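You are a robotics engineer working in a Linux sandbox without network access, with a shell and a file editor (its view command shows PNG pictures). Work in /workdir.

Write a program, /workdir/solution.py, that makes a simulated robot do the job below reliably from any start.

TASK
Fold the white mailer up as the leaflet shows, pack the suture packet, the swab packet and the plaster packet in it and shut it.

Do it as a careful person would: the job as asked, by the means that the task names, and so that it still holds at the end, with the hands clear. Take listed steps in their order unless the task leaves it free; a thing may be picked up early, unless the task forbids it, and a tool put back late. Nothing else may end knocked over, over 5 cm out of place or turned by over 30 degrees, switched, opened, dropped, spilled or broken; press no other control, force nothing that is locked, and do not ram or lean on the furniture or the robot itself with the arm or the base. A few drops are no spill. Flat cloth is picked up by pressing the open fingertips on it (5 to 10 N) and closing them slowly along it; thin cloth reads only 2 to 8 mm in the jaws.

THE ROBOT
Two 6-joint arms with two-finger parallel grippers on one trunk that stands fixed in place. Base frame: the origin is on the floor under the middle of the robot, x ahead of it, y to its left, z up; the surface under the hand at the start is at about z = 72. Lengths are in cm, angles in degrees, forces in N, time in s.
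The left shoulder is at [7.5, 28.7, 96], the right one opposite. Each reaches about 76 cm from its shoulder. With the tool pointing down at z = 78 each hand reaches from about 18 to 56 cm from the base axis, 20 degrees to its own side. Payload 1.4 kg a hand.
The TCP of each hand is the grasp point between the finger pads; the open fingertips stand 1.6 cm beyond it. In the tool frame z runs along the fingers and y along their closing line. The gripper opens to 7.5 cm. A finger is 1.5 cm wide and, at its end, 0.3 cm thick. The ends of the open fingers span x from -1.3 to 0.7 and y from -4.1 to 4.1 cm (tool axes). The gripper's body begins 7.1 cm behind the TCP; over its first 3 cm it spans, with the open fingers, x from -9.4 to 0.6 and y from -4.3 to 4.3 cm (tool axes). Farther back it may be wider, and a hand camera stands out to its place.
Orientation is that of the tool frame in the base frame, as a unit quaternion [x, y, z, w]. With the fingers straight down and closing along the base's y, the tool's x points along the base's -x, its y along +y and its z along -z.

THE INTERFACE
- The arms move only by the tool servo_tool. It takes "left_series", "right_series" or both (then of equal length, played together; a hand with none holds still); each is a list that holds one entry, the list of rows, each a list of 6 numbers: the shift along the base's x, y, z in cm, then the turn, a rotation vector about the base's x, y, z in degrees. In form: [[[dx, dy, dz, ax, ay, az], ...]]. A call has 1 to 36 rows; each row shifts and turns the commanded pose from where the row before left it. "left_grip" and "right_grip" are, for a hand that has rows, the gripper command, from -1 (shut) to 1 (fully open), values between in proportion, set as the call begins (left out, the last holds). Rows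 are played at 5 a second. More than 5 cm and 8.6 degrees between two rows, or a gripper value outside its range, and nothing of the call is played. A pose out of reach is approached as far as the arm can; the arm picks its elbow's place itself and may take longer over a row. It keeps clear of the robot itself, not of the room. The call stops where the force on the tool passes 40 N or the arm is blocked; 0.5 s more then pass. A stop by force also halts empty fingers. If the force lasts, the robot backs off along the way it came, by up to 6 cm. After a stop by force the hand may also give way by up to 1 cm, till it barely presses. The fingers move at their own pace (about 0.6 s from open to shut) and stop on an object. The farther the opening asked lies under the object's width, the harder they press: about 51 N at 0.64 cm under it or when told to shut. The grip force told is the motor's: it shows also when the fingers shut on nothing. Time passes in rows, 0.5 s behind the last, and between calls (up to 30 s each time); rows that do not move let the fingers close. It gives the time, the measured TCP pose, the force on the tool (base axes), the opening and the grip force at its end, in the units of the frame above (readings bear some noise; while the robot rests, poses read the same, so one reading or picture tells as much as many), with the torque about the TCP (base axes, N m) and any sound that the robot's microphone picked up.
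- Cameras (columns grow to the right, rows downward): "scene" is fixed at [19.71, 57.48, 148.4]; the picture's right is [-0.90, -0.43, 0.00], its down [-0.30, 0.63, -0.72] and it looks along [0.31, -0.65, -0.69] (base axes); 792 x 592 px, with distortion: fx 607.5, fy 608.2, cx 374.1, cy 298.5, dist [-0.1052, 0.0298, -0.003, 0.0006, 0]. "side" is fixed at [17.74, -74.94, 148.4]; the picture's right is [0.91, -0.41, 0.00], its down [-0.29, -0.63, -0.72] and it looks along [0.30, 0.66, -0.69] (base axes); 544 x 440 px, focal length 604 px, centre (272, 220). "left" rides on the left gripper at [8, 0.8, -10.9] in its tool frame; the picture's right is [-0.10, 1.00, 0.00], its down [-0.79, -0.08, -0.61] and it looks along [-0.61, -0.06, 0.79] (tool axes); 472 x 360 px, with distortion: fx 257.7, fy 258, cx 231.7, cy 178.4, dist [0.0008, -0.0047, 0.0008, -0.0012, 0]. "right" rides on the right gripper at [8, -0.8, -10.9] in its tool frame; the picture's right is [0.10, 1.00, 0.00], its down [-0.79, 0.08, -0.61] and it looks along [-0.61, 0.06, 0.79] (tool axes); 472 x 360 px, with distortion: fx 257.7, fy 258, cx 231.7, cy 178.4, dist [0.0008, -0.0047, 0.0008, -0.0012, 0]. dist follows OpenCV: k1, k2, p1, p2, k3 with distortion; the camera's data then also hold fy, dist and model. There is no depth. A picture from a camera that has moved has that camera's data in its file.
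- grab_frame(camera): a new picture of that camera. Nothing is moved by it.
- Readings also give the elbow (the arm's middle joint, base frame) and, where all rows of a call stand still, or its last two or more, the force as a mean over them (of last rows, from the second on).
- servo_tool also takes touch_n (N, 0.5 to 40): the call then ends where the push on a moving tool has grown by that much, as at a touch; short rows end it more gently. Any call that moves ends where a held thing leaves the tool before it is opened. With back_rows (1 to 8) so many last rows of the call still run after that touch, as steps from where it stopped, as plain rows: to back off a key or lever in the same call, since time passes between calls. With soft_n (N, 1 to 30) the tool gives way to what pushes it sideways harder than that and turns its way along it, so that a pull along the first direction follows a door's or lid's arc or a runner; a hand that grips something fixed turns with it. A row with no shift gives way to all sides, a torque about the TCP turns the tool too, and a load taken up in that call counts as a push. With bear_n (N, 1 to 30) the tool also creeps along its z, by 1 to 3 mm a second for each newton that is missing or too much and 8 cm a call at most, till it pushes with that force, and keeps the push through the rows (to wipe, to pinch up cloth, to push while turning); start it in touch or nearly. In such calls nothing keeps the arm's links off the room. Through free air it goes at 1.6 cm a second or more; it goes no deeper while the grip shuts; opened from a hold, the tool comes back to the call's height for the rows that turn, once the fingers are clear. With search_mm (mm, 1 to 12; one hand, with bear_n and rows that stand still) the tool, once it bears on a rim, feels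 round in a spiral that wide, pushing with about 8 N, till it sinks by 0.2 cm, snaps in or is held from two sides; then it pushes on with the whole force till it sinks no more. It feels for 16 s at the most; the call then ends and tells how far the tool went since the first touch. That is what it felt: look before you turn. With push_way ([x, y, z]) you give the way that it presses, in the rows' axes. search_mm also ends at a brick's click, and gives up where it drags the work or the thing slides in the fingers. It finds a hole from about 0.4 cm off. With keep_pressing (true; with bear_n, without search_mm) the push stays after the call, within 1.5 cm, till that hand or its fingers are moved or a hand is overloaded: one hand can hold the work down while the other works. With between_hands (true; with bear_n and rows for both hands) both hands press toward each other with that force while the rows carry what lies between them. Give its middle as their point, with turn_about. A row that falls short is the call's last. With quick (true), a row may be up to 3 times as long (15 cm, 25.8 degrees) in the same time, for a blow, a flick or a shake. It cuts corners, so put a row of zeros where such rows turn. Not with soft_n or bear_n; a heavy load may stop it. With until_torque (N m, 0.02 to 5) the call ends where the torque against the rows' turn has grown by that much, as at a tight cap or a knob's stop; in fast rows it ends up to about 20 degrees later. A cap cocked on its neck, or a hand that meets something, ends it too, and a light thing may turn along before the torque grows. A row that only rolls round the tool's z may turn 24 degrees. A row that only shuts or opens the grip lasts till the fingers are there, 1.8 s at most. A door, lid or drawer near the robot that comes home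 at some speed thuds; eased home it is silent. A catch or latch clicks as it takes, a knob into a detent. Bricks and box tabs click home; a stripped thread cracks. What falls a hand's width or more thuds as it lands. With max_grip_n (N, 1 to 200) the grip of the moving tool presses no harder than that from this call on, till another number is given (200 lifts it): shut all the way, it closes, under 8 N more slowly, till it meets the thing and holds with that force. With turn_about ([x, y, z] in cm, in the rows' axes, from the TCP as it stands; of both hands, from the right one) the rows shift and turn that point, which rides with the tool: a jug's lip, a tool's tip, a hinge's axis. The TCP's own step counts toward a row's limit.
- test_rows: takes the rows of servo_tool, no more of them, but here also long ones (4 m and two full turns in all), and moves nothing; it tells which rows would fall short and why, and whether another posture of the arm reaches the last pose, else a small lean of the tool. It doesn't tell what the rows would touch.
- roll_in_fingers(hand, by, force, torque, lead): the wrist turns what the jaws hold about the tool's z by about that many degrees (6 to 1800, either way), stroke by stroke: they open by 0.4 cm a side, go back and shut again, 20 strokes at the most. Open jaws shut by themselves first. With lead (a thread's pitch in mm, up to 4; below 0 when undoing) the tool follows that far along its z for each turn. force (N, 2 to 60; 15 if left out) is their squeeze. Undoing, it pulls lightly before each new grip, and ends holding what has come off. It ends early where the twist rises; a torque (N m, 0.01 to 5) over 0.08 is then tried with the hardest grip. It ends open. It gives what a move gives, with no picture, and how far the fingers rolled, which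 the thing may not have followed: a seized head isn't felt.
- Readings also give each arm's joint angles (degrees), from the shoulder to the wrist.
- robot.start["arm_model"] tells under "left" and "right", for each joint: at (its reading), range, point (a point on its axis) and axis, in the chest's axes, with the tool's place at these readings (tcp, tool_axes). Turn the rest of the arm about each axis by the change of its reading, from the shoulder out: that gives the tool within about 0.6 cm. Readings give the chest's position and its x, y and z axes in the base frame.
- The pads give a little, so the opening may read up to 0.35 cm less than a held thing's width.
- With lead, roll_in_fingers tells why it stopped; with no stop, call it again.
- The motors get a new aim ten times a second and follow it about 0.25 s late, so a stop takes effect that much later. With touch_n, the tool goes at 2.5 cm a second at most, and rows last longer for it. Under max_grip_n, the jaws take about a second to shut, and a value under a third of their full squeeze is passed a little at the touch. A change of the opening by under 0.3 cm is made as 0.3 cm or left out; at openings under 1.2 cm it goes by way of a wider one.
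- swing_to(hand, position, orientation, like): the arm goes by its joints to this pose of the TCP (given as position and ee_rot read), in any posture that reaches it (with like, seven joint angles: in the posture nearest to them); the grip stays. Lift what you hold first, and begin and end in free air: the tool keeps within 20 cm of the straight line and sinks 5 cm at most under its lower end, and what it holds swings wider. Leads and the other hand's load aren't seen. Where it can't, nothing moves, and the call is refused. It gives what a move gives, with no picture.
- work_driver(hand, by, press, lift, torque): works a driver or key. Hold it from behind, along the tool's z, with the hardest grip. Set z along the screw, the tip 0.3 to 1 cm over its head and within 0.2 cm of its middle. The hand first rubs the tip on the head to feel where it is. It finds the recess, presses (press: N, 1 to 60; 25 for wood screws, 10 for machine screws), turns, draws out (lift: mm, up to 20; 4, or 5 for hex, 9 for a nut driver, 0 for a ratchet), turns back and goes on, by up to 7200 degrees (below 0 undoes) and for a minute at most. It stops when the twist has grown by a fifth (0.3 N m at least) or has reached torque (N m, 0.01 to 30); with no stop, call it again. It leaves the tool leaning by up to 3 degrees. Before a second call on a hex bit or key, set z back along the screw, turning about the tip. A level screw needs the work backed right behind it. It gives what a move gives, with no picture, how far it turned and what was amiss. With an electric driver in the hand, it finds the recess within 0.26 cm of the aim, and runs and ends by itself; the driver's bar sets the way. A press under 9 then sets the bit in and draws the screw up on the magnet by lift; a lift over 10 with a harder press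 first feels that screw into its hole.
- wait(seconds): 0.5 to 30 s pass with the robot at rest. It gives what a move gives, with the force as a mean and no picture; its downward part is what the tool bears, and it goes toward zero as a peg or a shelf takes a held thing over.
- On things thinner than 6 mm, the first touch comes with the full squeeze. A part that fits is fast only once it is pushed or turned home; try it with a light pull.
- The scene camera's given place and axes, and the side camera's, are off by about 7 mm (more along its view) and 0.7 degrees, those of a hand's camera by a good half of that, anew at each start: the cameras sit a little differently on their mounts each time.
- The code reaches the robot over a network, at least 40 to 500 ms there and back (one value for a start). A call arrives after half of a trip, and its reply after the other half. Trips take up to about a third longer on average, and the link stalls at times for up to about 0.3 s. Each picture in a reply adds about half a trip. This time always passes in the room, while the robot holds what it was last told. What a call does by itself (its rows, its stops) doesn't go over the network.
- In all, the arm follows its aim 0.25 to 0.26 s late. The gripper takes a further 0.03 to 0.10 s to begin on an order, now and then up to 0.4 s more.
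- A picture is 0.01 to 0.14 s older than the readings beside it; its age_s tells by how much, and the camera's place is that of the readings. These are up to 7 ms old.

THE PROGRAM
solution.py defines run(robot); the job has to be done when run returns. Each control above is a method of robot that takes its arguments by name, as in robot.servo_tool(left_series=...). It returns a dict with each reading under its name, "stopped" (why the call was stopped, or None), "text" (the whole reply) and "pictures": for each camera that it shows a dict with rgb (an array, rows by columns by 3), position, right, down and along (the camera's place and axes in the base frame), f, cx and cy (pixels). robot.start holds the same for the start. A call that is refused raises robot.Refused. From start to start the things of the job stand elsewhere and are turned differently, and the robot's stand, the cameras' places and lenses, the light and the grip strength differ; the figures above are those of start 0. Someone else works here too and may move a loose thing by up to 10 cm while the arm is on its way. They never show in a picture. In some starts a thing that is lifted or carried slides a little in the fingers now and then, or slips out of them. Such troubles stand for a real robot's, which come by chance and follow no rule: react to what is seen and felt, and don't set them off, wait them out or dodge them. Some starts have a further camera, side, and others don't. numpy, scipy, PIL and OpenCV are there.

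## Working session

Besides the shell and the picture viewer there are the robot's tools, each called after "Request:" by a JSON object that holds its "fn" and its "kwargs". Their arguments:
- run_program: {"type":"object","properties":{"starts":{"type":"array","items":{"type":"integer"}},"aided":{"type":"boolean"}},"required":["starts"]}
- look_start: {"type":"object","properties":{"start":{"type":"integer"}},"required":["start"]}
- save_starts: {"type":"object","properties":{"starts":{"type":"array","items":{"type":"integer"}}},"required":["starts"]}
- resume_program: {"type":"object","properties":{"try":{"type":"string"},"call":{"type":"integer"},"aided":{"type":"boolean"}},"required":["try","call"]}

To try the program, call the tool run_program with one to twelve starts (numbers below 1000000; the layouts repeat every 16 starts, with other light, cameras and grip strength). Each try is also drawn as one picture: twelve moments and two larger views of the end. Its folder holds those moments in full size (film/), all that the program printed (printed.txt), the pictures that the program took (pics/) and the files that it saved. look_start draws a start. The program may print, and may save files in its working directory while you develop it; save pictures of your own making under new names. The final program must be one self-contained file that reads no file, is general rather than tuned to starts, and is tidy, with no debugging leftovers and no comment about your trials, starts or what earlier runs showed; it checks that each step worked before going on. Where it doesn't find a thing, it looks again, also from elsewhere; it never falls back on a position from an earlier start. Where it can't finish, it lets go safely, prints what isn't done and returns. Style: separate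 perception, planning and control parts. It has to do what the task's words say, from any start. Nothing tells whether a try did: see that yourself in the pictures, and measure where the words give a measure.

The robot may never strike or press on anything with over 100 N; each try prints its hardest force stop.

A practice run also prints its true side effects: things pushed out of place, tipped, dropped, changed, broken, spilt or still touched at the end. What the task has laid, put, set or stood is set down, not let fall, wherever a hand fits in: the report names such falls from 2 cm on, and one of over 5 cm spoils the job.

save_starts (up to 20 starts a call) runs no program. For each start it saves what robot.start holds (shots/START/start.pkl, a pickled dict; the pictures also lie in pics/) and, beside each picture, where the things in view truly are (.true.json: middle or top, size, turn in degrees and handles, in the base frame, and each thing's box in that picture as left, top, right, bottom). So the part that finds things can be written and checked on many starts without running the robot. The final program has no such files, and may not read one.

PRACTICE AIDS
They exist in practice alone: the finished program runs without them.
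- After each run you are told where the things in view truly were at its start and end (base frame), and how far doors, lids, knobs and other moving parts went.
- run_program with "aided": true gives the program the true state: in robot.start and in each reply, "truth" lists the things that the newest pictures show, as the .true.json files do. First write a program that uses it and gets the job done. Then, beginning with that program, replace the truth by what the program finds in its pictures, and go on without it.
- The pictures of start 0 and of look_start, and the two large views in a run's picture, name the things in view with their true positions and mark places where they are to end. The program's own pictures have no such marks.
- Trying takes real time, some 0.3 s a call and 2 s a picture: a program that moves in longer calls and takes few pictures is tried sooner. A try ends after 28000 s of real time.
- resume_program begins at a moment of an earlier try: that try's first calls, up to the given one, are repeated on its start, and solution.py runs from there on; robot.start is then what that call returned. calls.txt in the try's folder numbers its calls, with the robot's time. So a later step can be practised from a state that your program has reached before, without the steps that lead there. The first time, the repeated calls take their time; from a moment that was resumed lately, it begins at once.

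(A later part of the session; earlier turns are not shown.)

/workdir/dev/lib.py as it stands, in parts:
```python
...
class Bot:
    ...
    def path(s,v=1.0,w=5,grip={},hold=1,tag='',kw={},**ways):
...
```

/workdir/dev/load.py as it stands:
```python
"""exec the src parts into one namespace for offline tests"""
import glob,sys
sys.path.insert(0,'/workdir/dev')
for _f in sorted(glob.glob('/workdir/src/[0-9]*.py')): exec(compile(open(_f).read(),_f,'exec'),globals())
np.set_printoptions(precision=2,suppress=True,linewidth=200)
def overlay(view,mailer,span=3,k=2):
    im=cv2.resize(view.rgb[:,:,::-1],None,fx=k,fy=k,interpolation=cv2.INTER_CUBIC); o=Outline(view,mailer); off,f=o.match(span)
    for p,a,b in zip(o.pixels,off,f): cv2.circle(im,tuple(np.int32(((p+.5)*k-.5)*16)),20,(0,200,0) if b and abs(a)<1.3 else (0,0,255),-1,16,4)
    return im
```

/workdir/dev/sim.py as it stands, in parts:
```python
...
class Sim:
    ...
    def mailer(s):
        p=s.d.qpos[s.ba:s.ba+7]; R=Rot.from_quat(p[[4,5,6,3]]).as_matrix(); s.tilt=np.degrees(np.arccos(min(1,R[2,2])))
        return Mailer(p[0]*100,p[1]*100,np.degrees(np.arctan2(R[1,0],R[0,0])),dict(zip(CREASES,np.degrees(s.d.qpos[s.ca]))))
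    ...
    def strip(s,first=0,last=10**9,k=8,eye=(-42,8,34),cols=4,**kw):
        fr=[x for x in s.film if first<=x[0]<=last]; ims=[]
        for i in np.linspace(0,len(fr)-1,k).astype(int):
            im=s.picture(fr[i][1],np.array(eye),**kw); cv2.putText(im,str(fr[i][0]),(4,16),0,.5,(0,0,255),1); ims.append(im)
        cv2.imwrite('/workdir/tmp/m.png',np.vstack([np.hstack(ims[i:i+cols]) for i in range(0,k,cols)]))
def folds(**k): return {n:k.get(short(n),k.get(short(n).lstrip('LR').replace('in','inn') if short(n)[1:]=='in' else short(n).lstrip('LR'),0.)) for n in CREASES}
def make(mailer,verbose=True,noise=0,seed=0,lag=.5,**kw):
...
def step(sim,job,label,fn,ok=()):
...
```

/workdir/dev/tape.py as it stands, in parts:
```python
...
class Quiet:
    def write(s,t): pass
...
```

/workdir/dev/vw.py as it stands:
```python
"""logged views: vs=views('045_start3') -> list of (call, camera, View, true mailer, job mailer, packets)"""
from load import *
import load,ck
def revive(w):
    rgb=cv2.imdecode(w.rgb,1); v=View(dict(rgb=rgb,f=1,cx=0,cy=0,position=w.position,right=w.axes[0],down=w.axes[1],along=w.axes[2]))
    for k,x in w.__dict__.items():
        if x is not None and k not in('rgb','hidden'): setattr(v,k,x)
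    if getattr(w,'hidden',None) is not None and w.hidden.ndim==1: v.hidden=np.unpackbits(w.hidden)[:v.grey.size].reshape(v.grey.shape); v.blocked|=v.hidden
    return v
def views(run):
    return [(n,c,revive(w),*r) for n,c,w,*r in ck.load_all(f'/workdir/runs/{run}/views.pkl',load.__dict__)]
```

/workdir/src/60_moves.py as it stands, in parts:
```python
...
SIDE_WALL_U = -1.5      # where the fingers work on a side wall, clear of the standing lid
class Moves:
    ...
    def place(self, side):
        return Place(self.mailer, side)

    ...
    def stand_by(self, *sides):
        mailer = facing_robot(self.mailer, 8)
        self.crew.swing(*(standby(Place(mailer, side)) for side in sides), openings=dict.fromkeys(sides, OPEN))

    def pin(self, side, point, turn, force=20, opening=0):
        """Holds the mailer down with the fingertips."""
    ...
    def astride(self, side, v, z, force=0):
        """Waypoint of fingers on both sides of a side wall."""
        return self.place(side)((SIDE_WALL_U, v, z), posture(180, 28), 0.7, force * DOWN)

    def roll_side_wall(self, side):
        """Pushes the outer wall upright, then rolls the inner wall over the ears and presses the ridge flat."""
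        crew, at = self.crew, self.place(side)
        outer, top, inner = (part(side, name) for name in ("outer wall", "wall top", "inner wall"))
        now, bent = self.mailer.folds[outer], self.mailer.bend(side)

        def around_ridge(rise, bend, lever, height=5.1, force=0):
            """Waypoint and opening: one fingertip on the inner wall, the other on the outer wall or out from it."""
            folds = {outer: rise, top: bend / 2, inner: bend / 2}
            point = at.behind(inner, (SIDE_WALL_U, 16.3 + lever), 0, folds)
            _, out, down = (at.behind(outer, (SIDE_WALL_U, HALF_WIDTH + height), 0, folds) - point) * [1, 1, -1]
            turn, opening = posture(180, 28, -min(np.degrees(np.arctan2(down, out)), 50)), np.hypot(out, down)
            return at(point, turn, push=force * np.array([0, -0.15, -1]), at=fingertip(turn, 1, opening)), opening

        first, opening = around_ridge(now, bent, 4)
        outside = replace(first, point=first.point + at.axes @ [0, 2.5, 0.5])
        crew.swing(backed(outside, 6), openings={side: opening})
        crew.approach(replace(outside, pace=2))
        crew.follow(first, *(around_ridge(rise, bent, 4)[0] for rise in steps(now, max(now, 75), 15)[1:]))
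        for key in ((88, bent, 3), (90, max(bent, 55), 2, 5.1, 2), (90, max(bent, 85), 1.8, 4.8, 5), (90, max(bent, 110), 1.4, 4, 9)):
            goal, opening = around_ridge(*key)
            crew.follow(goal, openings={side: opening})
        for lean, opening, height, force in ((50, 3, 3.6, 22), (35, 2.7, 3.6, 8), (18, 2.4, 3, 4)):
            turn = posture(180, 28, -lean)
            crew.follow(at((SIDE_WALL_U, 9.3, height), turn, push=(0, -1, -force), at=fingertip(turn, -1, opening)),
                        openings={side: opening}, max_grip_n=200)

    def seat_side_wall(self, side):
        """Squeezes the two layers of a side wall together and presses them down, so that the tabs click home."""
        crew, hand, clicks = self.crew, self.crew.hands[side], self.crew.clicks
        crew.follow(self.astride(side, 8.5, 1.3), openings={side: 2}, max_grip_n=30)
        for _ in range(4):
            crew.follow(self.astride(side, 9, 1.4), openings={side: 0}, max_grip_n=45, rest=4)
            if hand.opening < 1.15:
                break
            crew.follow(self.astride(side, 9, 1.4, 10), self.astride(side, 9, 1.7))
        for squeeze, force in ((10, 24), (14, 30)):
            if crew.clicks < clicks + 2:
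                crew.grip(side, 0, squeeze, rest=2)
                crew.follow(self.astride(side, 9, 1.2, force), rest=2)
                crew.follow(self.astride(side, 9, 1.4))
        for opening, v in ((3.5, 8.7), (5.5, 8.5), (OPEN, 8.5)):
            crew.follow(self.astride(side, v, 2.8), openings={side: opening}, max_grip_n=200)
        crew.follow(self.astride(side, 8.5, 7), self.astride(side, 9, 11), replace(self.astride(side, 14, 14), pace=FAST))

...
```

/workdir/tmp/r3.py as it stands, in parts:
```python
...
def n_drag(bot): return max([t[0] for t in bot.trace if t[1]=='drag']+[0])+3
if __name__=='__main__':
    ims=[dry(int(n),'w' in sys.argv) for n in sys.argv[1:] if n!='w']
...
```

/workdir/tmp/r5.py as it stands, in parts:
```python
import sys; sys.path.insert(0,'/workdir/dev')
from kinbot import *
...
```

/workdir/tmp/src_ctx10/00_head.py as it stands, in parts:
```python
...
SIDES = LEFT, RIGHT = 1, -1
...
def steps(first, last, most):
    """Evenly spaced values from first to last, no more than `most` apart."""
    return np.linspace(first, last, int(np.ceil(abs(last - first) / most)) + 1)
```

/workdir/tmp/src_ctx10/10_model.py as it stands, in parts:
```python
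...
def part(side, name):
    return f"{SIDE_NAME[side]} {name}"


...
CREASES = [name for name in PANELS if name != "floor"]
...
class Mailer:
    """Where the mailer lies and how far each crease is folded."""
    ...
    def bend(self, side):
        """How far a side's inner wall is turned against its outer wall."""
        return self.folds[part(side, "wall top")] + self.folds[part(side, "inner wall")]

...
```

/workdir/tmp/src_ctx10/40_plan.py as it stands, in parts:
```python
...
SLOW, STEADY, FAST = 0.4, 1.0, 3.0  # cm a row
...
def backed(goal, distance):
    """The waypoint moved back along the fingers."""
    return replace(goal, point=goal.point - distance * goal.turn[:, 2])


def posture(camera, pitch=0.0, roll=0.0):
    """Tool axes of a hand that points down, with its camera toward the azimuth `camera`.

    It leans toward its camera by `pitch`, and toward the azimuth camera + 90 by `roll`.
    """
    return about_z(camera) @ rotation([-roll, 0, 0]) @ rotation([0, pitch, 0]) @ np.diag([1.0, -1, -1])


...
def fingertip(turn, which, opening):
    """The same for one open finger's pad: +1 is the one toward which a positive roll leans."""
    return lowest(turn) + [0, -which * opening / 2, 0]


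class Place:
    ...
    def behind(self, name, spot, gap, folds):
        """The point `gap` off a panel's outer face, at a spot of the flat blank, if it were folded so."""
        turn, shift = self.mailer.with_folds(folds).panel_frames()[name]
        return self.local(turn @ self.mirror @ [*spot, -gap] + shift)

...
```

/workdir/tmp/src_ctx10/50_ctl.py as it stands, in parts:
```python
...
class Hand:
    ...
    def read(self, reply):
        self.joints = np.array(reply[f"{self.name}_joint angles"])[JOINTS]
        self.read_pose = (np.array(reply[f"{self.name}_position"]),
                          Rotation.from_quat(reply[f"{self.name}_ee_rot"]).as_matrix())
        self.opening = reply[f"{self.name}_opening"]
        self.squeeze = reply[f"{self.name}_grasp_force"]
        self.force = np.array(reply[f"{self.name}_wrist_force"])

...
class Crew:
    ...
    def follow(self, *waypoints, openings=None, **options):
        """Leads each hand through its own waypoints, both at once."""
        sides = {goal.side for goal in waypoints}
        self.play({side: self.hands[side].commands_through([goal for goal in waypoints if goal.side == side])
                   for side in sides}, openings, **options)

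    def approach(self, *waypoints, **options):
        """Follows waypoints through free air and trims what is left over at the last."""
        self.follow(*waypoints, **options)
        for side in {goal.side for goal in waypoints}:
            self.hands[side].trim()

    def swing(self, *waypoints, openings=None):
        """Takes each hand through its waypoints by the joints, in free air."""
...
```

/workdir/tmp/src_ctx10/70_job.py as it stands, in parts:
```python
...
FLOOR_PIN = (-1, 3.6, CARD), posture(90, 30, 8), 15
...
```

View /workdir/tmp/m.png

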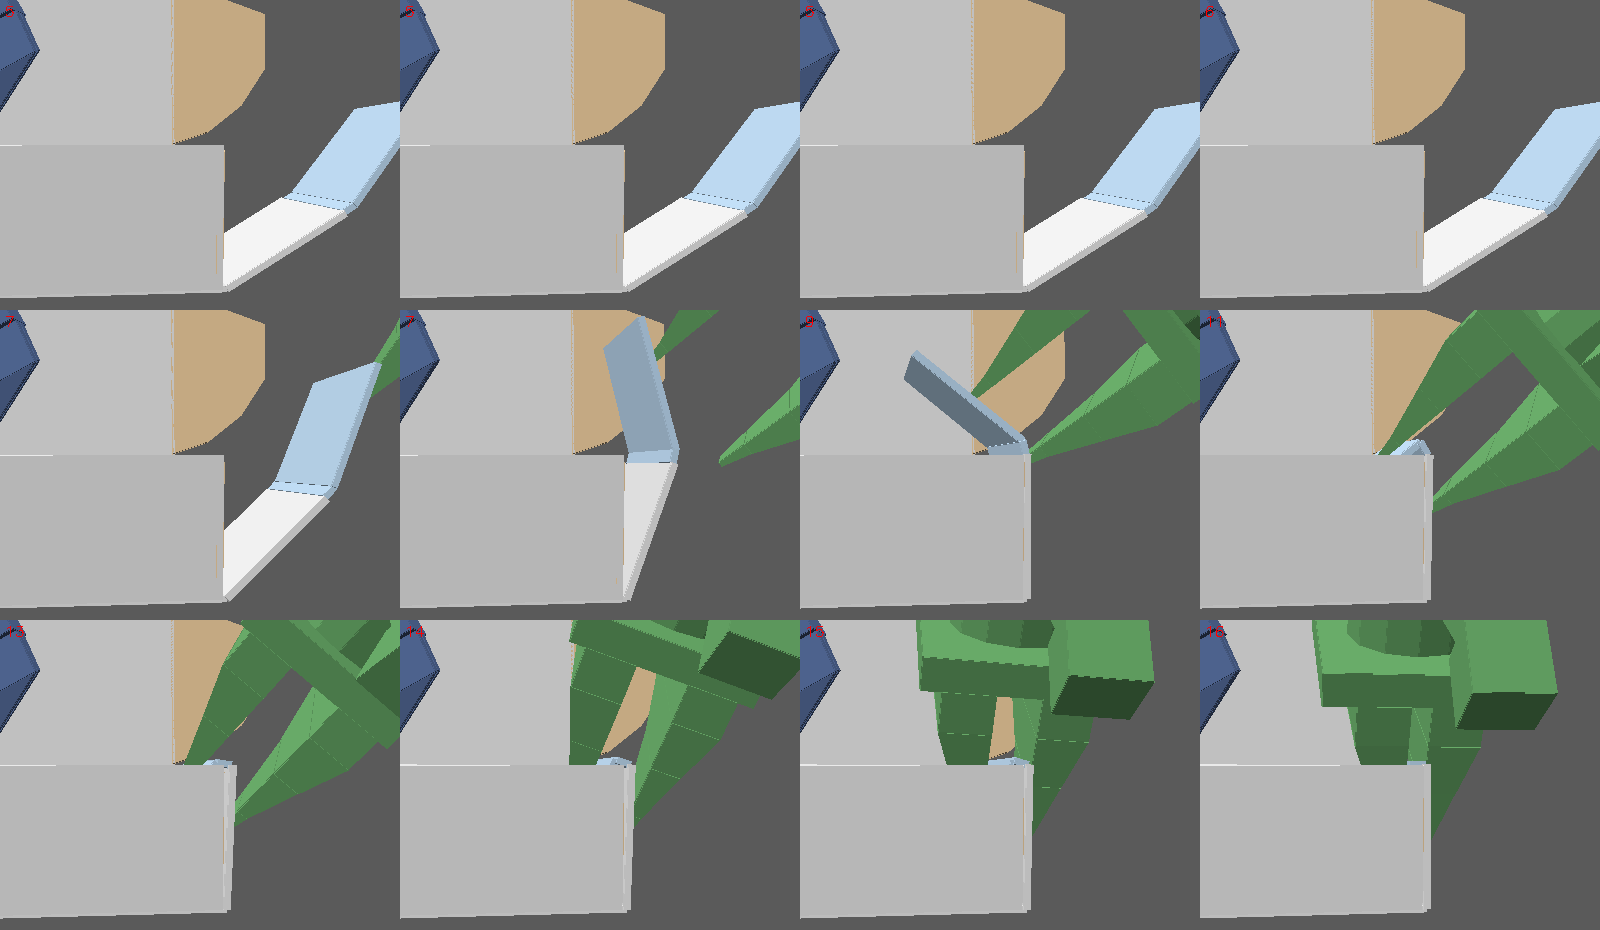

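```bash
cd /workdir && python3 - <<'EOF'
p='/workdir/src/60_moves.py'; s=open(p).read()
a=s.index('    def roll_side_wall'); b=s.index('        for _ in range(4):\n            crew.follow(self.astride(side, 9, 1.4), openings')
new='''    def roll_side_wall(self, side):
        """Pushes the outer wall upright, rolls the inner wall over the ears and presses the narrow top flat.

        The upper finger works close to the top, so that the top's own crease gives and not only the inner wall's.
        """
        crew, at, outer = self.crew, self.place(side), part(side, "outer wall")
        now, leaning = self.mailer.folds[outer], posture(180, 28, -50)

        def on_outer_wall(v, z, force, turn=leaning):
            return at((SIDE_WALL_U, v, z), turn, 0.6, (0, -0.08 * force, -force), fingertip(turn, -1, 3))

        up = [at(at.behind(part(side, "inner wall"), (SIDE_WALL_U, 20), 0.2, {outer: rise}), leaning,
                 at=fingertip(leaning, 1, 4.5)) for rise in steps(now, max(now, 70), 15)]
        outside = replace(up[0], point=up[0].point + at.axes @ [0, 2.5, 0.5], pace=2)
        crew.swing(backed(outside, 5), openings={side: 4.5})
        crew.approach(outside)
        crew.follow(*up)
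        crew.follow(on_outer_wall(10.5, 5.5, 0), on_outer_wall(9.5, 4.9, 5), on_outer_wall(9.4, 4.3, 10),
                    on_outer_wall(9.4, 3.7, 22), openings={side: 3}, max_grip_n=200)
        crew.follow(on_outer_wall(9.4, 3.6, 5), replace(on_outer_wall(9.5, 2.8, 3, posture(180, 28, -25)), pace=STEADY))

    def seat_side_wall(self, side):
        """Squeezes the two layers of a side wall together and presses them down, so that the tabs click home."""
        crew, hand, clicks = self.crew, self.crew.hands[side], self.crew.clicks
        crew.follow(self.astride(side, 8.2, 1.3))
        crew.follow(self.astride(side, 8.7, 1.3), openings={side: 2}, max_grip_n=30)
'''
s=s[:a]+new+s[b:]
s=s.replace("((10, 24), (14, 30))","((10, 24), (12, 26))")
open(p,'w').write(s)
EOF
cat > tmp/w1.py <<'EOF'
import sys; sys.path.insert(0,'/workdir/dev')
from sim import *
def trial(ratio,state,noise=0,seed=0,verbose=False,mu=1.0,pic=False):
    sim,job=make(Mailer(41.5,0,0,folds(front=88,back=88,fe=80,be=80,Lout=90,Ltop=90,Lin=90,**state)),verbose=verbose,noise=noise,seed=seed,mu=mu)
    sim.check=verbose; sim.My[CREASES.index('right wall top')]*=ratio; sim.top[CREASES.index('right wall top')]=max(30,sim.top[CREASES.index('right wall top')])
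    job.survey=job.locate
    job.stand_by(*SIDES); job.pin(LEFT,*FLOOR_PIN)
    step(sim,job,f'r{ratio} n{noise} mu{mu} roll',lambda:job.roll_side_wall(RIGHT),ok=('l>floor',))
    n=sim.n
    if verbose: step(sim,job,'   seat',lambda:job.seat_side_wall(RIGHT),ok=('l>floor',))
    if pic: sim.strip(n-3,n+1,12,eye=(-40,-3,6),at=(0,-9,6),f=800)
A=dict(Rout=32,Rtop=2,Rin=20); B=dict(Rout=50,Rtop=34,Rin=70); C=dict(Rout=48,Rtop=50,Rin=62)
if __name__=='__main__':
    if sys.argv[1]=='a':
        for r in(.9,1.2,1.5): trial(r,A)
        for k in range(4): trial(1.2,A,.25,k,mu=(.5,1)[k%2])
    else:
        trial(1.2,B,verbose=True,pic=True); trial(1.2,C)
        for k in range(4): trial(1.2,B,.25,k,mu=(.5,1)[k%2])
EOF
cd tmp && (python3 w1.py a > a.txt & python3 w1.py b > b.txt; wait; cat a.txt b.txt | sed 's/l.f[ab]0>floor:[0-9.]* //g')
```

```text
r0.9 n0 mu1.0 roll [5-9] t28 box 41.5 -0.2 0 Rfe=90(80..90) Rbe=90(80..90) Rout=90(31..90) Rtop=103(2..104) Rin=30(20..42) | r>Rin:12@8 r>Rtop:27@8
r1.2 n0 mu1.0 roll [5-9] t28 box 41.5 -0.2 0 Rfe=89(80..91) Rbe=89(80..90) Rout=87(31..90) Rtop=74(2..93) Rin=72(20..90) | r>Rin:16@8 r>Rout:14@8
r1.5 n0 mu1.0 roll [5-9] t28 box 41.5 -0.2 0 Rfe=90(80..91) Rbe=90(80..91) Rout=90(31..90) Rtop=35(2..40) Rin=106(20..110) | r>Rin:15@8 r>Rout:13@8
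r1.2 n0.25 mu0.5 roll [5-9] t27 box 41.5 -0.2 0 Rfe=89(80..90) Rbe=89(80..90) Rout=88(31..90) Rtop=89(2..90) Rin=54(20..54) | r>Rin:13@8 r>Rout:12@8
r1.2 n0.25 mu1 roll [5-9] t28 box 41.5 -0.2 0 Rfe=89(80..90) Rbe=89(80..90) Rout=87(31..90) Rtop=72(2..85) Rin=74(20..84) | r>Rin:10@8 r>Rtop:2@8 r>Rout:14@8
r1.2 n0.25 mu0.5 roll [5-9] t28 box 41.5 -0.2 0 Rfe=89(80..90) Rbe=89(80..90) Rout=88(31..90) Rtop=92(2..93) Rin=53(20..53) | r>Rin:15@9 r>Rout:13@8
r1.2 n0.25 mu1 roll [5-9] t28 box 41.5 -0.2 0 Rfe=90(80..90) Rbe=90(80..90) Rout=90(31..90) Rtop=101(2..102) Rin=32(20..46) | r>Rin:14@8 r>Rtop:23@8
1 t4 box 41.4 -0.1 0.6 | front=85 Lfe=90 Lbe=90 Rfe=82 Rbe=83 |  
4 t12 box 41.4 -0.1 0.6 |  | 
5 t16 box 41.4 -0.1 0.6 |  | 
6 t17 box 41.4 -0.1 0.6 |  | 
7 t19 box 41.4 -0.1 0.6 | Rfe=86 Rbe=87 Rout=70 | r.fb0>Rout:2.1 
8 t21 box 41.4 -0.1 0.6 | front=88 Rfe=89 Rbe=89 Rout=84 Rtop=62 Rin=75 | r.fb0>Rout:11.2 r.fa0>Rin:13.2 r.fa1>Rin:5.3 
9 t24 box 41.4 -0.1 0.5 | Rout=87 Rtop=49 Rin=100 | r.fa0>Rin:10.0 r.fa1>Rin:5.8 r.fb0>Rout:8.5 
r1.2 n0 mu1.0 roll [5-9] t24 box 41.4 -0.1 1 Rfe=89(82..89) Rbe=89(83..89) Rout=87(49..87) Rtop=49(34..62) Rin=100(70..100) | r>Rout:11@8 r>Rin:13@8
10 t27 box 41.4 -0.1 0.5 | Rin=109 | r.fa0>Rin:1.8 r.fb0>Rout:2.3 r.fb1>Rout:1.4 r.fb2>Rout:0.4 
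11 t28 box 41.4 -0.1 0.5 | Rout=89 Rtop=54 Rin=115 | r.fa0>Rin:1.4 r.fb2>Rout:0.8 
12 t29 box 41.4 -0.1 0.5 | Rtop=90 Rin=90 | r.fa0>Rin:4.8 r.fa1>Rin:20.2 r.fa2>Rin:21.0 r.fb0>Rout:5.9 r.fb1>Rout:20.6 r.fb2>Rout:21.0 click
13 t30 box 41.4 -0.1 0.5 |  | r.fa0>Rin:0.9 r.fa1>Rin:4.6 r.fa2>Rin:4.9 r.fb1>Rout:5.0 r.fb2>Rout:6.0 
14 t32 box 41.4 -0.1 0.5 |  | r.fa0>Rin:1.0 r.fa1>Rin:7.3 r.fa2>Rin:11.5 r.fb1>Rout:10.8 r.fb2>Rout:8.0 r.fb0>Rout:4.4 GUARD 2.1 cam beam 
15 t34 box 41.4 -0.2 0.5 |  | r.fa1>Rin:5.6 r.fa2>Rin:9.0 r.fb0>Rout:5.8 r.fb1>Rout:4.4 r.fb2>Rout:1.7 
16 t35 box 41.4 -0.2 0.5 |  | r.fa1>Rin:4.1 r.fa2>Rin:9.5 r.fb0>Rout:5.1 r.fb1>Rout:6.6 r.fb2>Rout:1.9 
17 t37 box 41.4 -0.2 0.5 |  | r.fa1>Rin:4.6 r.fa2>Rin:14.5 r.fb0>Rout:4.8 r.fb1>Rout:10.2 r.fb2>Rout:3.6 GUARD 1.7 cam beam 
18 t38 box 41.4 -0.2 0.5 |  | r.fa1>Rin:4.7 r.fa2>Rin:13.0 r.fb0>Rout:6.1 r.fb1>Rout:5.3 r.fb2>Rout:2.8 
19 t40 box 41.4 -0.2 0.4 |  | 
20 t41 box 41.4 -0.2 0.4 |  | 
21 t42 box 41.4 -0.2 0.4 |  | 
22 t45 box 41.4 -0.2 0.4 |  | 
   seat [10-22] t45 box 41.4 -0.2 0 Rtop=90(50..91) Rin=90(90..115) | r>Rin:21@12 r>Rout:21@12 G:cam-beam=1.7@17 click
r1.2 n0 mu1.0 roll [5-9] t24 box 40.8 -0.5 -3 Rfe=89(81..90) Rbe=89(82..90) Rout=87(47..90) Rtop=67(22..67) Rin=84(62..105) | r>Rout:39@8 r>Rin:25@8
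r1.2 n0.25 mu0.5 roll [5-9] t24 box 41.4 -0.2 1 Rfe=89(82..89) Rbe=89(83..89) Rout=87(49..87) Rtop=48(31..48) Rin=100(70..100) | r>Rin:14@8 r>Rout:10@9
r1.2 n0.25 mu1 roll [5-9] t24 box 41.4 -0.1 1 Rfe=89(82..89) Rbe=89(83..89) Rout=87(49..87) Rtop=50(34..60) Rin=100(70..100) | r>Rout:9@8 r>Rin:13@8
r1.2 n0.25 mu0.5 roll [5-9] t24 box 41.4 -0.1 1 Rfe=89(82..89) Rbe=89(83..89) Rout=87(49..87) Rtop=48(34..51) Rin=102(70..102) | r>Rout:13@9 r>Rin:14@8
r1.2 n0.25 mu1 roll [5-9] t24 box 41.4 -0.1 1 Rfe=89(82..89) Rbe=89(83..89) Rout=86(49..87) Rtop=49(34..62) Rin=98(70..98) | r>Rout:8@8 r>Rin:12@8
```

```bash
cd /workdir && python3 - <<'EOF'
p='/workdir/src/60_moves.py'; s=open(p).read()
s=s.replace('''self.mailer.folds[outer], posture(180, 28, -50)''','''self.mailer.folds[outer], posture(180, 28, -55)''')
s=s.replace('''turn, 0.6, (0, -0.08 * force, -force), fingertip(turn, -1, 3))''','''turn, 0.6, (0, -1, -force), fingertip(turn, -1, 2.8))''')
s=s.replace('''on_outer_wall(10.5, 5.5, 0), on_outer_wall(9.5, 4.9, 5), on_outer_wall(9.4, 4.3, 10),
                    on_outer_wall(9.4, 3.7, 22), openings={side: 3}, max_grip_n=200)''','''on_outer_wall(10.5, 5.4, 0), on_outer_wall(9.5, 5.2, 3), on_outer_wall(9.5, 4.4, 10),
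                    on_outer_wall(9.5, 3.8, 22), openings={side: 2.8}, max_grip_n=200)''')
s=s.replace('''crew.follow(on_outer_wall(9.4, 3.6, 5), replace(on_outer_wall(9.5, 2.8, 3, posture(180, 28, -25)), pace=STEADY))''','''crew.follow(on_outer_wall(9.5, 3.8, 5))
        crew.follow(replace(on_outer_wall(9.6, 3, 2, posture(180, 28, -25)), pace=STEADY), openings={side: 3.2})''')
open(p,'w').write(s)
EOF
cd tmp && cat > w2.py <<'EOF'
from w1 import *
trial(1.2,C,verbose=True,pic=True); trial(1.2,B)
EOF
(python3 w1.py a > a.txt & python3 w2.py > b.txt; wait; cat a.txt b.txt | sed 's/l.f[ab]0>floor:[0-9.]* //g' | head -22)
```

```text
r0.9 n0 mu1.0 roll [5-10] t28 box 41.5 -0.2 0 Rfe=90(80..92) Rbe=90(80..92) Rout=90(31..90) Rtop=106(2..107) Rin=27(20..40) | r>Rin:13@8 r>Rtop:27@8
r1.2 n0 mu1.0 roll [5-10] t28 box 41.5 -0.2 0 Rfe=90(80..90) Rbe=90(80..90) Rout=90(31..90) Rtop=70(2..84) Rin=67(20..67) | r>Rin:19@8 r>Rout:15@8
r1.5 n0 mu1.0 roll [5-10] t28 box 41.5 -0.2 0 Rfe=90(80..91) Rbe=90(80..91) Rout=90(31..90) Rtop=36(2..43) Rin=97(20..97) | r>Rin:26@8 r>Rout:14@8
r1.2 n0.25 mu0.5 roll [5-10] t28 box 41.5 -0.2 0 Rfe=89(80..90) Rbe=89(80..90) Rout=87(31..90) Rtop=69(2..71) Rin=67(20..68) | r>Rin:20@8 r>Rout:11@9
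r1.2 n0.25 mu1 roll [5-10] t28 box 41.5 -0.2 0 Rfe=89(80..90) Rbe=89(80..90) Rout=87(31..90) Rtop=69(2..84) Rin=70(20..70) | r>Rin:22@8 r>Rtop:10@8 r>Rout:13@8
r1.2 n0.25 mu0.5 roll [5-10] t28 box 41.5 -0.2 0 Rfe=90(80..90) Rbe=90(80..90) Rout=90(31..90) Rtop=57(2..60) Rin=81(20..82) | r>Rin:17@8 r>Rout:13@9
r1.2 n0.25 mu1 roll [5-10] t28 box 41.5 -0.2 0 Rfe=90(80..90) Rbe=90(80..90) Rout=90(31..90) Rtop=105(2..106) Rin=28(20..44) | r>Rin:13@8 r>Rtop:16@8
1 t4 box 41.4 -0.1 0.5 | front=85 Lfe=90 Lbe=90 Rbe=82 |  
4 t12 box 41.4 -0.1 0.5 |  | 
5 t16 box 41.4 -0.1 0.5 |  | 
6 t17 box 41.4 -0.1 0.5 |  | 
7 t19 box 41.4 -0.1 0.5 | Rfe=87 Rbe=87 Rout=73 | r.fb0>Rout:3.4 
8 t22 box 40.7 -0.6 -3.7 | front=88 Rout=83 Rtop=29 Rin=104 | r.fa0>Rin:25.8 r.fb0>Rout:44.8 r.fa1>Rin:8.9 
9 t23 box 40.8 -0.5 -3.7 | Rtop=37 Rin=95 | r.fa0>Rin:10.6 r.fa1>Rin:10.9 r.fb0>Rout:26.7 
10 t26 box 40.8 -0.5 -3.7 | Rfe=89 Rbe=89 Rout=86 Rtop=65 Rin=81 | r.fa0>Rin:2.4 r.fa1>Rin:3.7 r.fb0>Rout:9.9 
r1.2 n0 mu1.0 roll [5-10] t26 box 40.8 -0.5 -4 Rfe=89(81..90) Rbe=89(82..90) Rout=86(47..90) Rtop=65(20..65) Rin=81(62..111) | r>Rout:45@8 r>Rin:26@8
11 t28 box 40.8 -0.5 -3.7 | Rtop=69 Rin=89 | r.fa0>Rin:1.7 r.fb0>Rout:2.3 r.fb2>Rout:1.3 
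12 t29 box 40.8 -0.5 -3.7 | Rout=89 Rtop=73 Rin=96 | r.fa0>Rin:2.0 r.fb2>Rout:2.6 
13 t31 box 40.8 -0.5 -3.8 | Rtop=90 Rin=90 | r.fa0>Rin:5.3 r.fa1>Rin:20.1 r.fa2>Rin:20.5 r.fb0>Rout:6.9 r.fb1>Rout:20.6 r.fb2>Rout:20.9 click
14 t32 box 40.8 -0.5 -3.8 |  | r.fa0>Rin:0.8 r.fa1>Rin:4.4 r.fa2>Rin:4.9 r.fb1>Rout:4.3 r.fb2>Rout:5.9 
15 t34 box 40.8 -0.5 -3.8 |  | r.fa0>Rin:1.0 r.fa1>Rin:7.9 r.fa2>Rin:8.7 r.fb0>Rout:6.6 r.fb1>Rout:12.6 r.fb2>Rout:6.0 GUARD 0.9 cam beam 
16 t35 box 40.8 -0.5 -3.8 |  | r.fa1>Rin:6.9 r.fa2>Rin:7.6 r.fb0>Rout:7.0 r.fb1>Rout:5.7 r.fa0>Rin:0.7 GUARD 1.9 cam beam 
```

View /workdir/tmp/m.png

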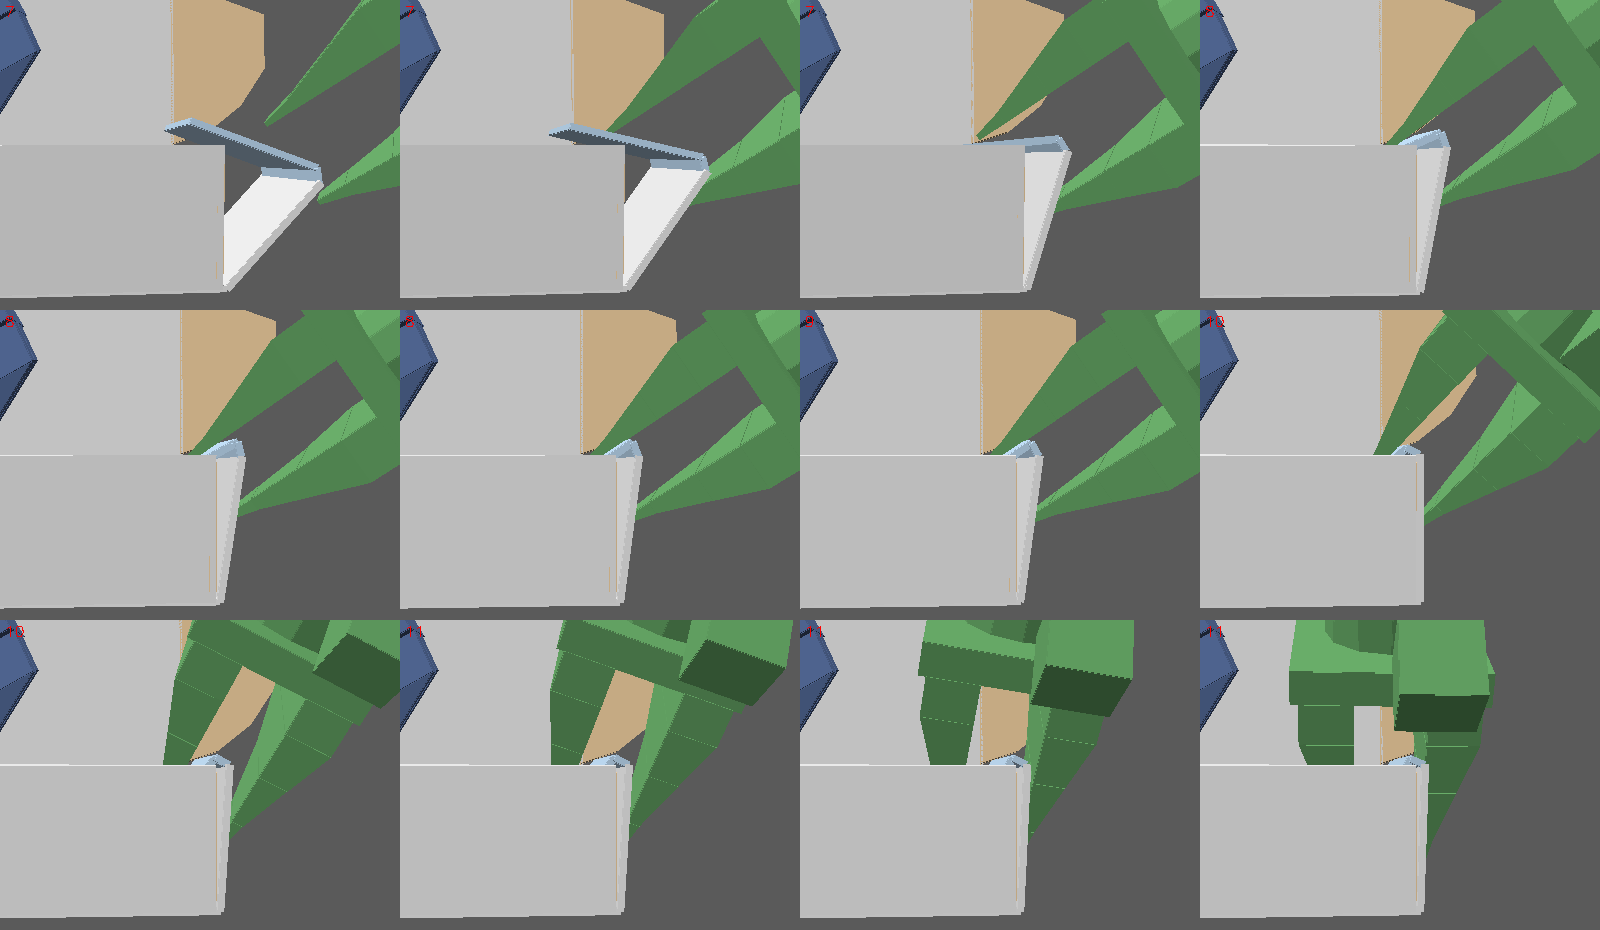

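```bash
cd /workdir && for r in 049_start1 049_start11 049_start4 049_start14; do echo $r; grep "pinch_fold" runs/$r/log.txt | grep -o "[LR]top=[-0-9]*\|[LR]in=[-0-9]*\|[LR]out=[-0-9]*\|front=[-0-9]*\|back=[-0-9]*" | tr '\n' ' '; echo; done; grep -l "Rin=5[0-9]" runs/0[23]*/log.txt | head -20; cd tmp; cat > q1.py <<'EOF'
import sys; sys.path.insert(0,'/workdir/dev')
from vw import *
for it in views('049_start1'):
    if 300<it[0]<365: print(it[0],it[1],{k[:9]+k[-4:]:round(v,1) for k,v in it[3].folds.items() if 'left' not in k and 'lid' not in k and 'tuck' not in k})
EOF
python3 q1.py
```

```text
049_start1
Lin=18 Rin=52 Rin=22 front=52 front=22 front=49 front=66 front=82 front=98 front=113 front=127 front=137 front=113 front=84 front=79 back=3 back=45 Rout=-2 back=11 
049_start11

049_start4

049_start14

runs/034_start3/log.txt
runs/035_start3/log.txt
runs/036_start3/log.txt
runs/037_start3/log.txt
runs/038_start3/log.txt
runs/039_start3/log.txt
301 scene {'front walwall': 72.0, 'back wallwall': 58.7, 'right fro ear': 78.3, 'right bac ear': 78.5, 'right outwall': 0.5, 'right wal top': -1.4, 'right innwall': 13.0}
309 -1 {'front walwall': 78.0, 'back wallwall': 89.8, 'right fro ear': 78.3, 'right bac ear': 78.5, 'right outwall': 0.5, 'right wal top': -1.4, 'right innwall': 13.0}
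310 scene {'front walwall': 78.0, 'back wallwall': 89.8, 'right fro ear': 78.3, 'right bac ear': 78.5, 'right outwall': 0.5, 'right wal top': -1.4, 'right innwall': 13.0}
312 -1 {'front walwall': 83.8, 'back wallwall': 87.4, 'right fro ear': 78.3, 'right bac ear': 78.5, 'right outwall': 0.5, 'right wal top': -1.4, 'right innwall': 13.0}
313 scene {'front walwall': 83.8, 'back wallwall': 87.4, 'right fro ear': 78.3, 'right bac ear': 78.5, 'right outwall': 0.5, 'right wal top': -1.4, 'right innwall': 13.0}
315 -1 {'front walwall': 87.1, 'back wallwall': 87.8, 'right fro ear': 78.3, 'right bac ear': 78.5, 'right outwall': 0.5, 'right wal top': -1.4, 'right innwall': 13.0}
316 scene {'front walwall': 87.1, 'back wallwall': 87.8, 'right fro ear': 78.3, 'right bac ear': 78.5, 'right outwall': 0.5, 'right wal top': -1.4, 'right innwall': 13.0}
325 -1 {'front walwall': 87.3, 'back wallwall': 87.5, 'right fro ear': 79.5, 'right bac ear': 86.2, 'right outwall': 31.7, 'right wal top': 1.3, 'right innwall': 19.5}
326 scene {'front walwall': 87.3, 'back wallwall': 87.5, 'right fro ear': 79.5, 'right bac ear': 86.2, 'right outwall': 31.7, 'right wal top': 1.3, 'right innwall': 19.5}
349 1 {'front walwall': 79.7, 'back wallwall': 87.7, 'right fro ear': 78.4, 'right bac ear': 78.6, 'right outwall': 49.8, 'right wal top': 34.1, 'right innwall': 69.8}
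350 -1 {'front walwall': 79.7, 'back wallwall': 87.7, 'right fro ear': 78.4, 'right bac ear': 78.6, 'right outwall': 49.8, 'right wal top': 34.1, 'right innwall': 69.8}
351 scene {'front walwall': 79.7, 'back wallwall': 87.7, 'right fro ear': 78.4, 'right bac ear': 78.6, 'right outwall': 49.8, 'right wal top': 34.1, 'right innwall': 69.8}
359 -1 {'front walwall': 87.7, 'back wallwall': 80.9, 'right fro ear': 78.4, 'right bac ear': 78.6, 'right outwall': 49.8, 'right wal top': 34.1, 'right innwall': 69.8}
360 scene {'front walwall': 87.7, 'back wallwall': 80.9, 'right fro ear': 78.4, 'right bac ear': 78.6, 'right outwall': 49.8, 'right wal top': 34.1, 'right innwall': 69.8}
362 -1 {'front walwall': 87.5, 'back wallwall': 86.4, 'right fro ear': 78.4, 'right bac ear': 78.6, 'right outwall': 49.8, 'right wal top': 34.1, 'right innwall': 69.8}
363 scene {'front walwall': 87.5, 'back wallwall': 86.4, 'right fro ear': 78.4, 'right bac ear': 78.6, 'right outwall': 49.8, 'right wal top': 34.1, 'right innwall': 69.8}
```

```bash
cd /workdir && sed -n 326,345p runs/049_start1/calls.txt | cut -c1-200; grep -h "top=" runs/03[4-9]*/log.txt runs/04[01]*/log.txt | grep -v pinch_fold | grep -o "^[0-9]* \|[LR]top=[-0-9]*\|[LR]in=[-0-9]*\|[LR]out=[-0-9]*" | tr '\n' ' ' | cut -c1-2500
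```

```text
326 781.0 s grab_frame
327 786.1 s servo_tool
328 789.5 s servo_tool
329 790.9 s servo_tool
330 792.2 s servo_tool
331 795.9 s servo_tool
332 797.2 s servo_tool
333 799.2 s servo_tool
334 800.5 s servo_tool
335 801.9 s servo_tool
336 803.0 s servo_tool
337 804.8 s servo_tool
338 806.1 s servo_tool
339 808.7 s servo_tool
340 810.7 s servo_tool
341 812.2 s servo_tool
342 813.3 s servo_tool
343 814.6 s servo_tool
344 818.7 s servo_tool
345 822.2 s servo_tool
108  Rtop=-5 Rin=7 136  Rtop=-1 Rin=13 152  Rtop=-4 Rin=5 168  Rtop=-1 Rin=13 175  Ltop=-5 Lin=6 203  Ltop=-1 Lin=14 237  Rout=60 Rtop=7 Rin=34 239  Rout=40 Rtop=3 Rin=23 241  Rtop=5 Rin=28 242  Rout=50 Rtop=12 Rin=45 243  Rout=43 Rtop=17 Rin=48 244  Rtop=19 245  Rtop=40 Rin=24 246  Rout=39 Rtop=62 249  Rtop=44 Rin=19 250  Rout=31 Rtop=33 108  Rtop=-5 Rin=7 130  Rtop=-3 Rin=8 178  Ltop=-5 Lin=6 208  Ltop=-1 Lin=14 218  Lout=57 Ltop=6 Lin=32 221  Lout=97 Ltop=28 Lin=54 222  Ltop=37 Lin=67 230  Lout=56 Ltop=19 Lin=67 242  Rout=61 Rtop=5 Rin=26 245  Rout=99 Rtop=31 Rin=50 246  Rout=97 Rtop=43 Rin=60 247  Rout=94 Rtop=29 Rin=94 248  Rout=89 Rtop=35 Rin=106 254  Rout=52 Rtop=20 Rin=66 240  Lout=50 Ltop=19 Lin=67 Rin=13 242  Rout=61 Rtop=5 Rin=26 245  Rout=99 Rtop=32 Rin=50 246  Rtop=46 Rin=57 247  Rout=95 Rtop=27 Rin=93 248  Rout=89 Rtop=35 Rin=102 249  Rtop=32 Rin=107 257  Rtop=34 240  Lout=50 Ltop=19 Lin=67 Rin=13 242  Rout=61 Rtop=5 Rin=26 245  Rout=99 Rtop=32 Rin=50 246  Rtop=45 Rin=57 247  Rout=95 Rtop=27 Rin=93 248  Rout=89 Rtop=36 Rin=101 249  Rtop=33 Rin=107 240  Lout=50 Ltop=19 Lin=67 Rin=13 242  Rout=61 Rtop=5 Rin=26 245  Rout=99 Rtop=31 Rin=50 246  Rout=97 Rtop=44 Rin=60 247  Rtop=28 Rin=88 248  Rtop=22 Rin=97 249  Rout=90 Rtop=34 Rin=103 281  Rtop=36 308  Rtop=34 Rin=109 309  Rout=75 Rtop=24 Rin=88 310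  Rout=53 Rtop=20 Rin=68 163  Lin=22 Rtop=-4 Rin=5 172  Rtop=-1 Rin=13 180  Ltop=-5 Lin=6 200  Ltop=-1 Lin=14 221  Rout=59 Rtop=4 Rin=24 224  Rout=90 Rtop=39 Rin=52 225  Rtop=52 Rin=56 226  Rtop=74 227  Rtop=80 Rin=66 229  Rtop=71 Rin=102 232  Rout=88 Rtop=64 Rin=88 233  Rtop=59 Rin=82 234  Rout=86 Rtop=56 Rin=78 235  Rtop=42 Rin=60 247  Rout=43 Rtop=45 Rin=67 251  Lout=38 Ltop=14 Lin=66 252  Lout=43 Ltop=11 Lin=68 258  Ltop=21 Lin=122 259  Ltop=27 Lin=119 260  Ltop=31 Lin=117 263  Ltop=24 Lin=112 264  Lout=87 Ltop=21 Lin=105 265  Ltop=14 Lin=69 267  Rtop=42 Rin=60 200  Ltop=-5 Lin=6 Rin=13 
```

```bash
cd /workdir && python3 - <<'EOF'
p='/workdir/src/60_moves.py'; s=open(p).read()
a=s.index('        crew, at, outer = self.crew, self.place(side), part(side, "outer wall")'); b=s.index('    def seat_side_wall')
new='''        crew, at, outer = self.crew, self.place(side), part(side, "outer wall")
        now, leaning, opening = self.mailer.folds[outer], posture(180, 28, -58), 3.2

        def on_outer_wall(v, z, lean, inward=0, down=0, pace=0.5):
            turn = posture(180, 28, -lean)
            return at((SIDE_WALL_U, v, z), turn, pace, (0, -inward, -down), fingertip(turn, -1, opening))

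        name, v, finger = (outer, 14.5, -1) if self.mailer.bend(side) > 80 else (part(side, "inner wall"), 18.5, 1)
        up = [at(at.behind(name, (SIDE_WALL_U, v), 0.1, {outer: rise}), leaning, at=fingertip(leaning, finger, opening))
              for rise in steps(now, max(now, 80), 15)]
        outside = replace(up[0], point=up[0].point + at.axes @ [0, 2.5, 0.5], pace=2)
        crew.swing(backed(outside, 5), openings={side: opening})
        crew.approach(outside)
        crew.follow(*up, on_outer_wall(9.6, 5, 60, 1, 2), on_outer_wall(9.5, 4.5, 55, 1, 7), on_outer_wall(9.5, 4, 50, 0, 12),
                    on_outer_wall(9.7, 3.8, 50, -1, 30), max_grip_n=200)
        crew.follow(on_outer_wall(9.5, 3.8, 50, 0, 6, 2), on_outer_wall(9.6, 3, 25, 0, 2, STEADY))

'''
open(p,'w').write(s[:a]+new+s[b:])
EOF
cd tmp && cat > w2.py <<'EOF'
from w1 import *
trial(1.2,C); trial(1.2,B); trial(1.4,B)
for k in range(4): trial(1.2,B,.25,k,mu=(.5,1)[k%2])
EOF
(python3 w1.py a > a.txt & python3 w2.py > b.txt; wait; cat a.txt b.txt | sed 's/l.f[ab]0>floor:[0-9.]* //g; s/R[fb]e=[0-9(.)]* //g' | head -22)
```

```text
r0.9 n0 mu1.0 roll [5-8] t27 box 41.5 -0.2 0 Rout=88(31..90) Rtop=98(2..103) Rin=40(20..50) | r>Rin:19@7 r>Rout:10@7 r>Rtop:3@7
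r1.2 n0 mu1.0 roll [5-8] t27 box 41.5 -0.2 0 Rout=86(31..90) Rtop=65(2..79) Rin=76(20..89) | r>Rin:24@7 r>Rout:10@7
r1.5 n0 mu1.0 roll [5-8] t27 box 41.5 -0.2 0 Rout=86(31..90) Rtop=45(2..59) Rin=96(20..112) | r>Rin:21@7 r>Rout:10@7
r1.2 n0.25 mu0.5 roll [5-8] t27 box 41.5 -0.2 0 Rout=87(31..90) Rtop=85(2..88) Rin=52(20..53) | r>Rin:22@7 r>Rout:1@8
r1.2 n0.25 mu1 roll [5-8] t27 box 41.5 -0.2 0 Rout=86(31..90) Rtop=63(2..69) Rin=78(20..83) | r>Rin:17@7 r>Rout:8@7
r1.2 n0.25 mu0.5 roll [5-8] t27 box 41.5 -0.2 0 Rout=87(31..90) Rtop=87(2..88) Rin=53(20..53) | r>Rin:19@7 r>Rout:8@8
r1.2 n0.25 mu1 roll [5-8] t27 box 41.5 -0.2 0 Rout=90(31..90) Rtop=61(2..71) Rin=76(20..89) | r>Rin:21@7 r>Rout:10@7
r1.2 n0 mu1.0 roll [5-8] t25 box 41.4 -0.2 0 Rout=86(47..86) Rtop=64(50..81) Rin=81(55..81) | r>Rout:3@7 r>Rin:20@7
r1.2 n0 mu1.0 roll [5-8] t25 box 41.4 -0.2 1 Rout=86(49..86) Rtop=48(34..65) Rin=96(70..96) | r>Rin:19@7 r>Rout:2@7
r1.4 n0 mu1.0 roll [5-8] t25 box 41.4 -0.2 1 Rout=86(49..86) Rtop=46(34..62) Rin=98(70..98) | r>Rin:20@7 r>Rout:4@7
r1.2 n0.25 mu0.5 roll [5-8] t25 box 41.4 -0.2 1 Rout=86(49..86) Rtop=49(34..50) Rin=94(70..94) | r>Rout:2@7 r>Rin:18@8
r1.2 n0.25 mu1 roll [5-8] t24 box 41.4 -0.2 1 Rout=86(49..86) Rtop=48(34..59) Rin=97(70..97) | r>Rin:21@7 r>Rout:2@7
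r1.2 n0.25 mu0.5 roll [5-8] t24 box 41.4 -0.2 1 Rout=86(49..86) Rtop=48(34..52) Rin=97(70..97) | r>Rin:21@7 r>Rout:10@8
r1.2 n0.25 mu1 roll [5-8] t25 box 41.4 -0.2 1 Rout=86(49..87) Rtop=48(34..63) Rin=95(70..95) | r>Rout:6@7 r>Rin:18@7
```

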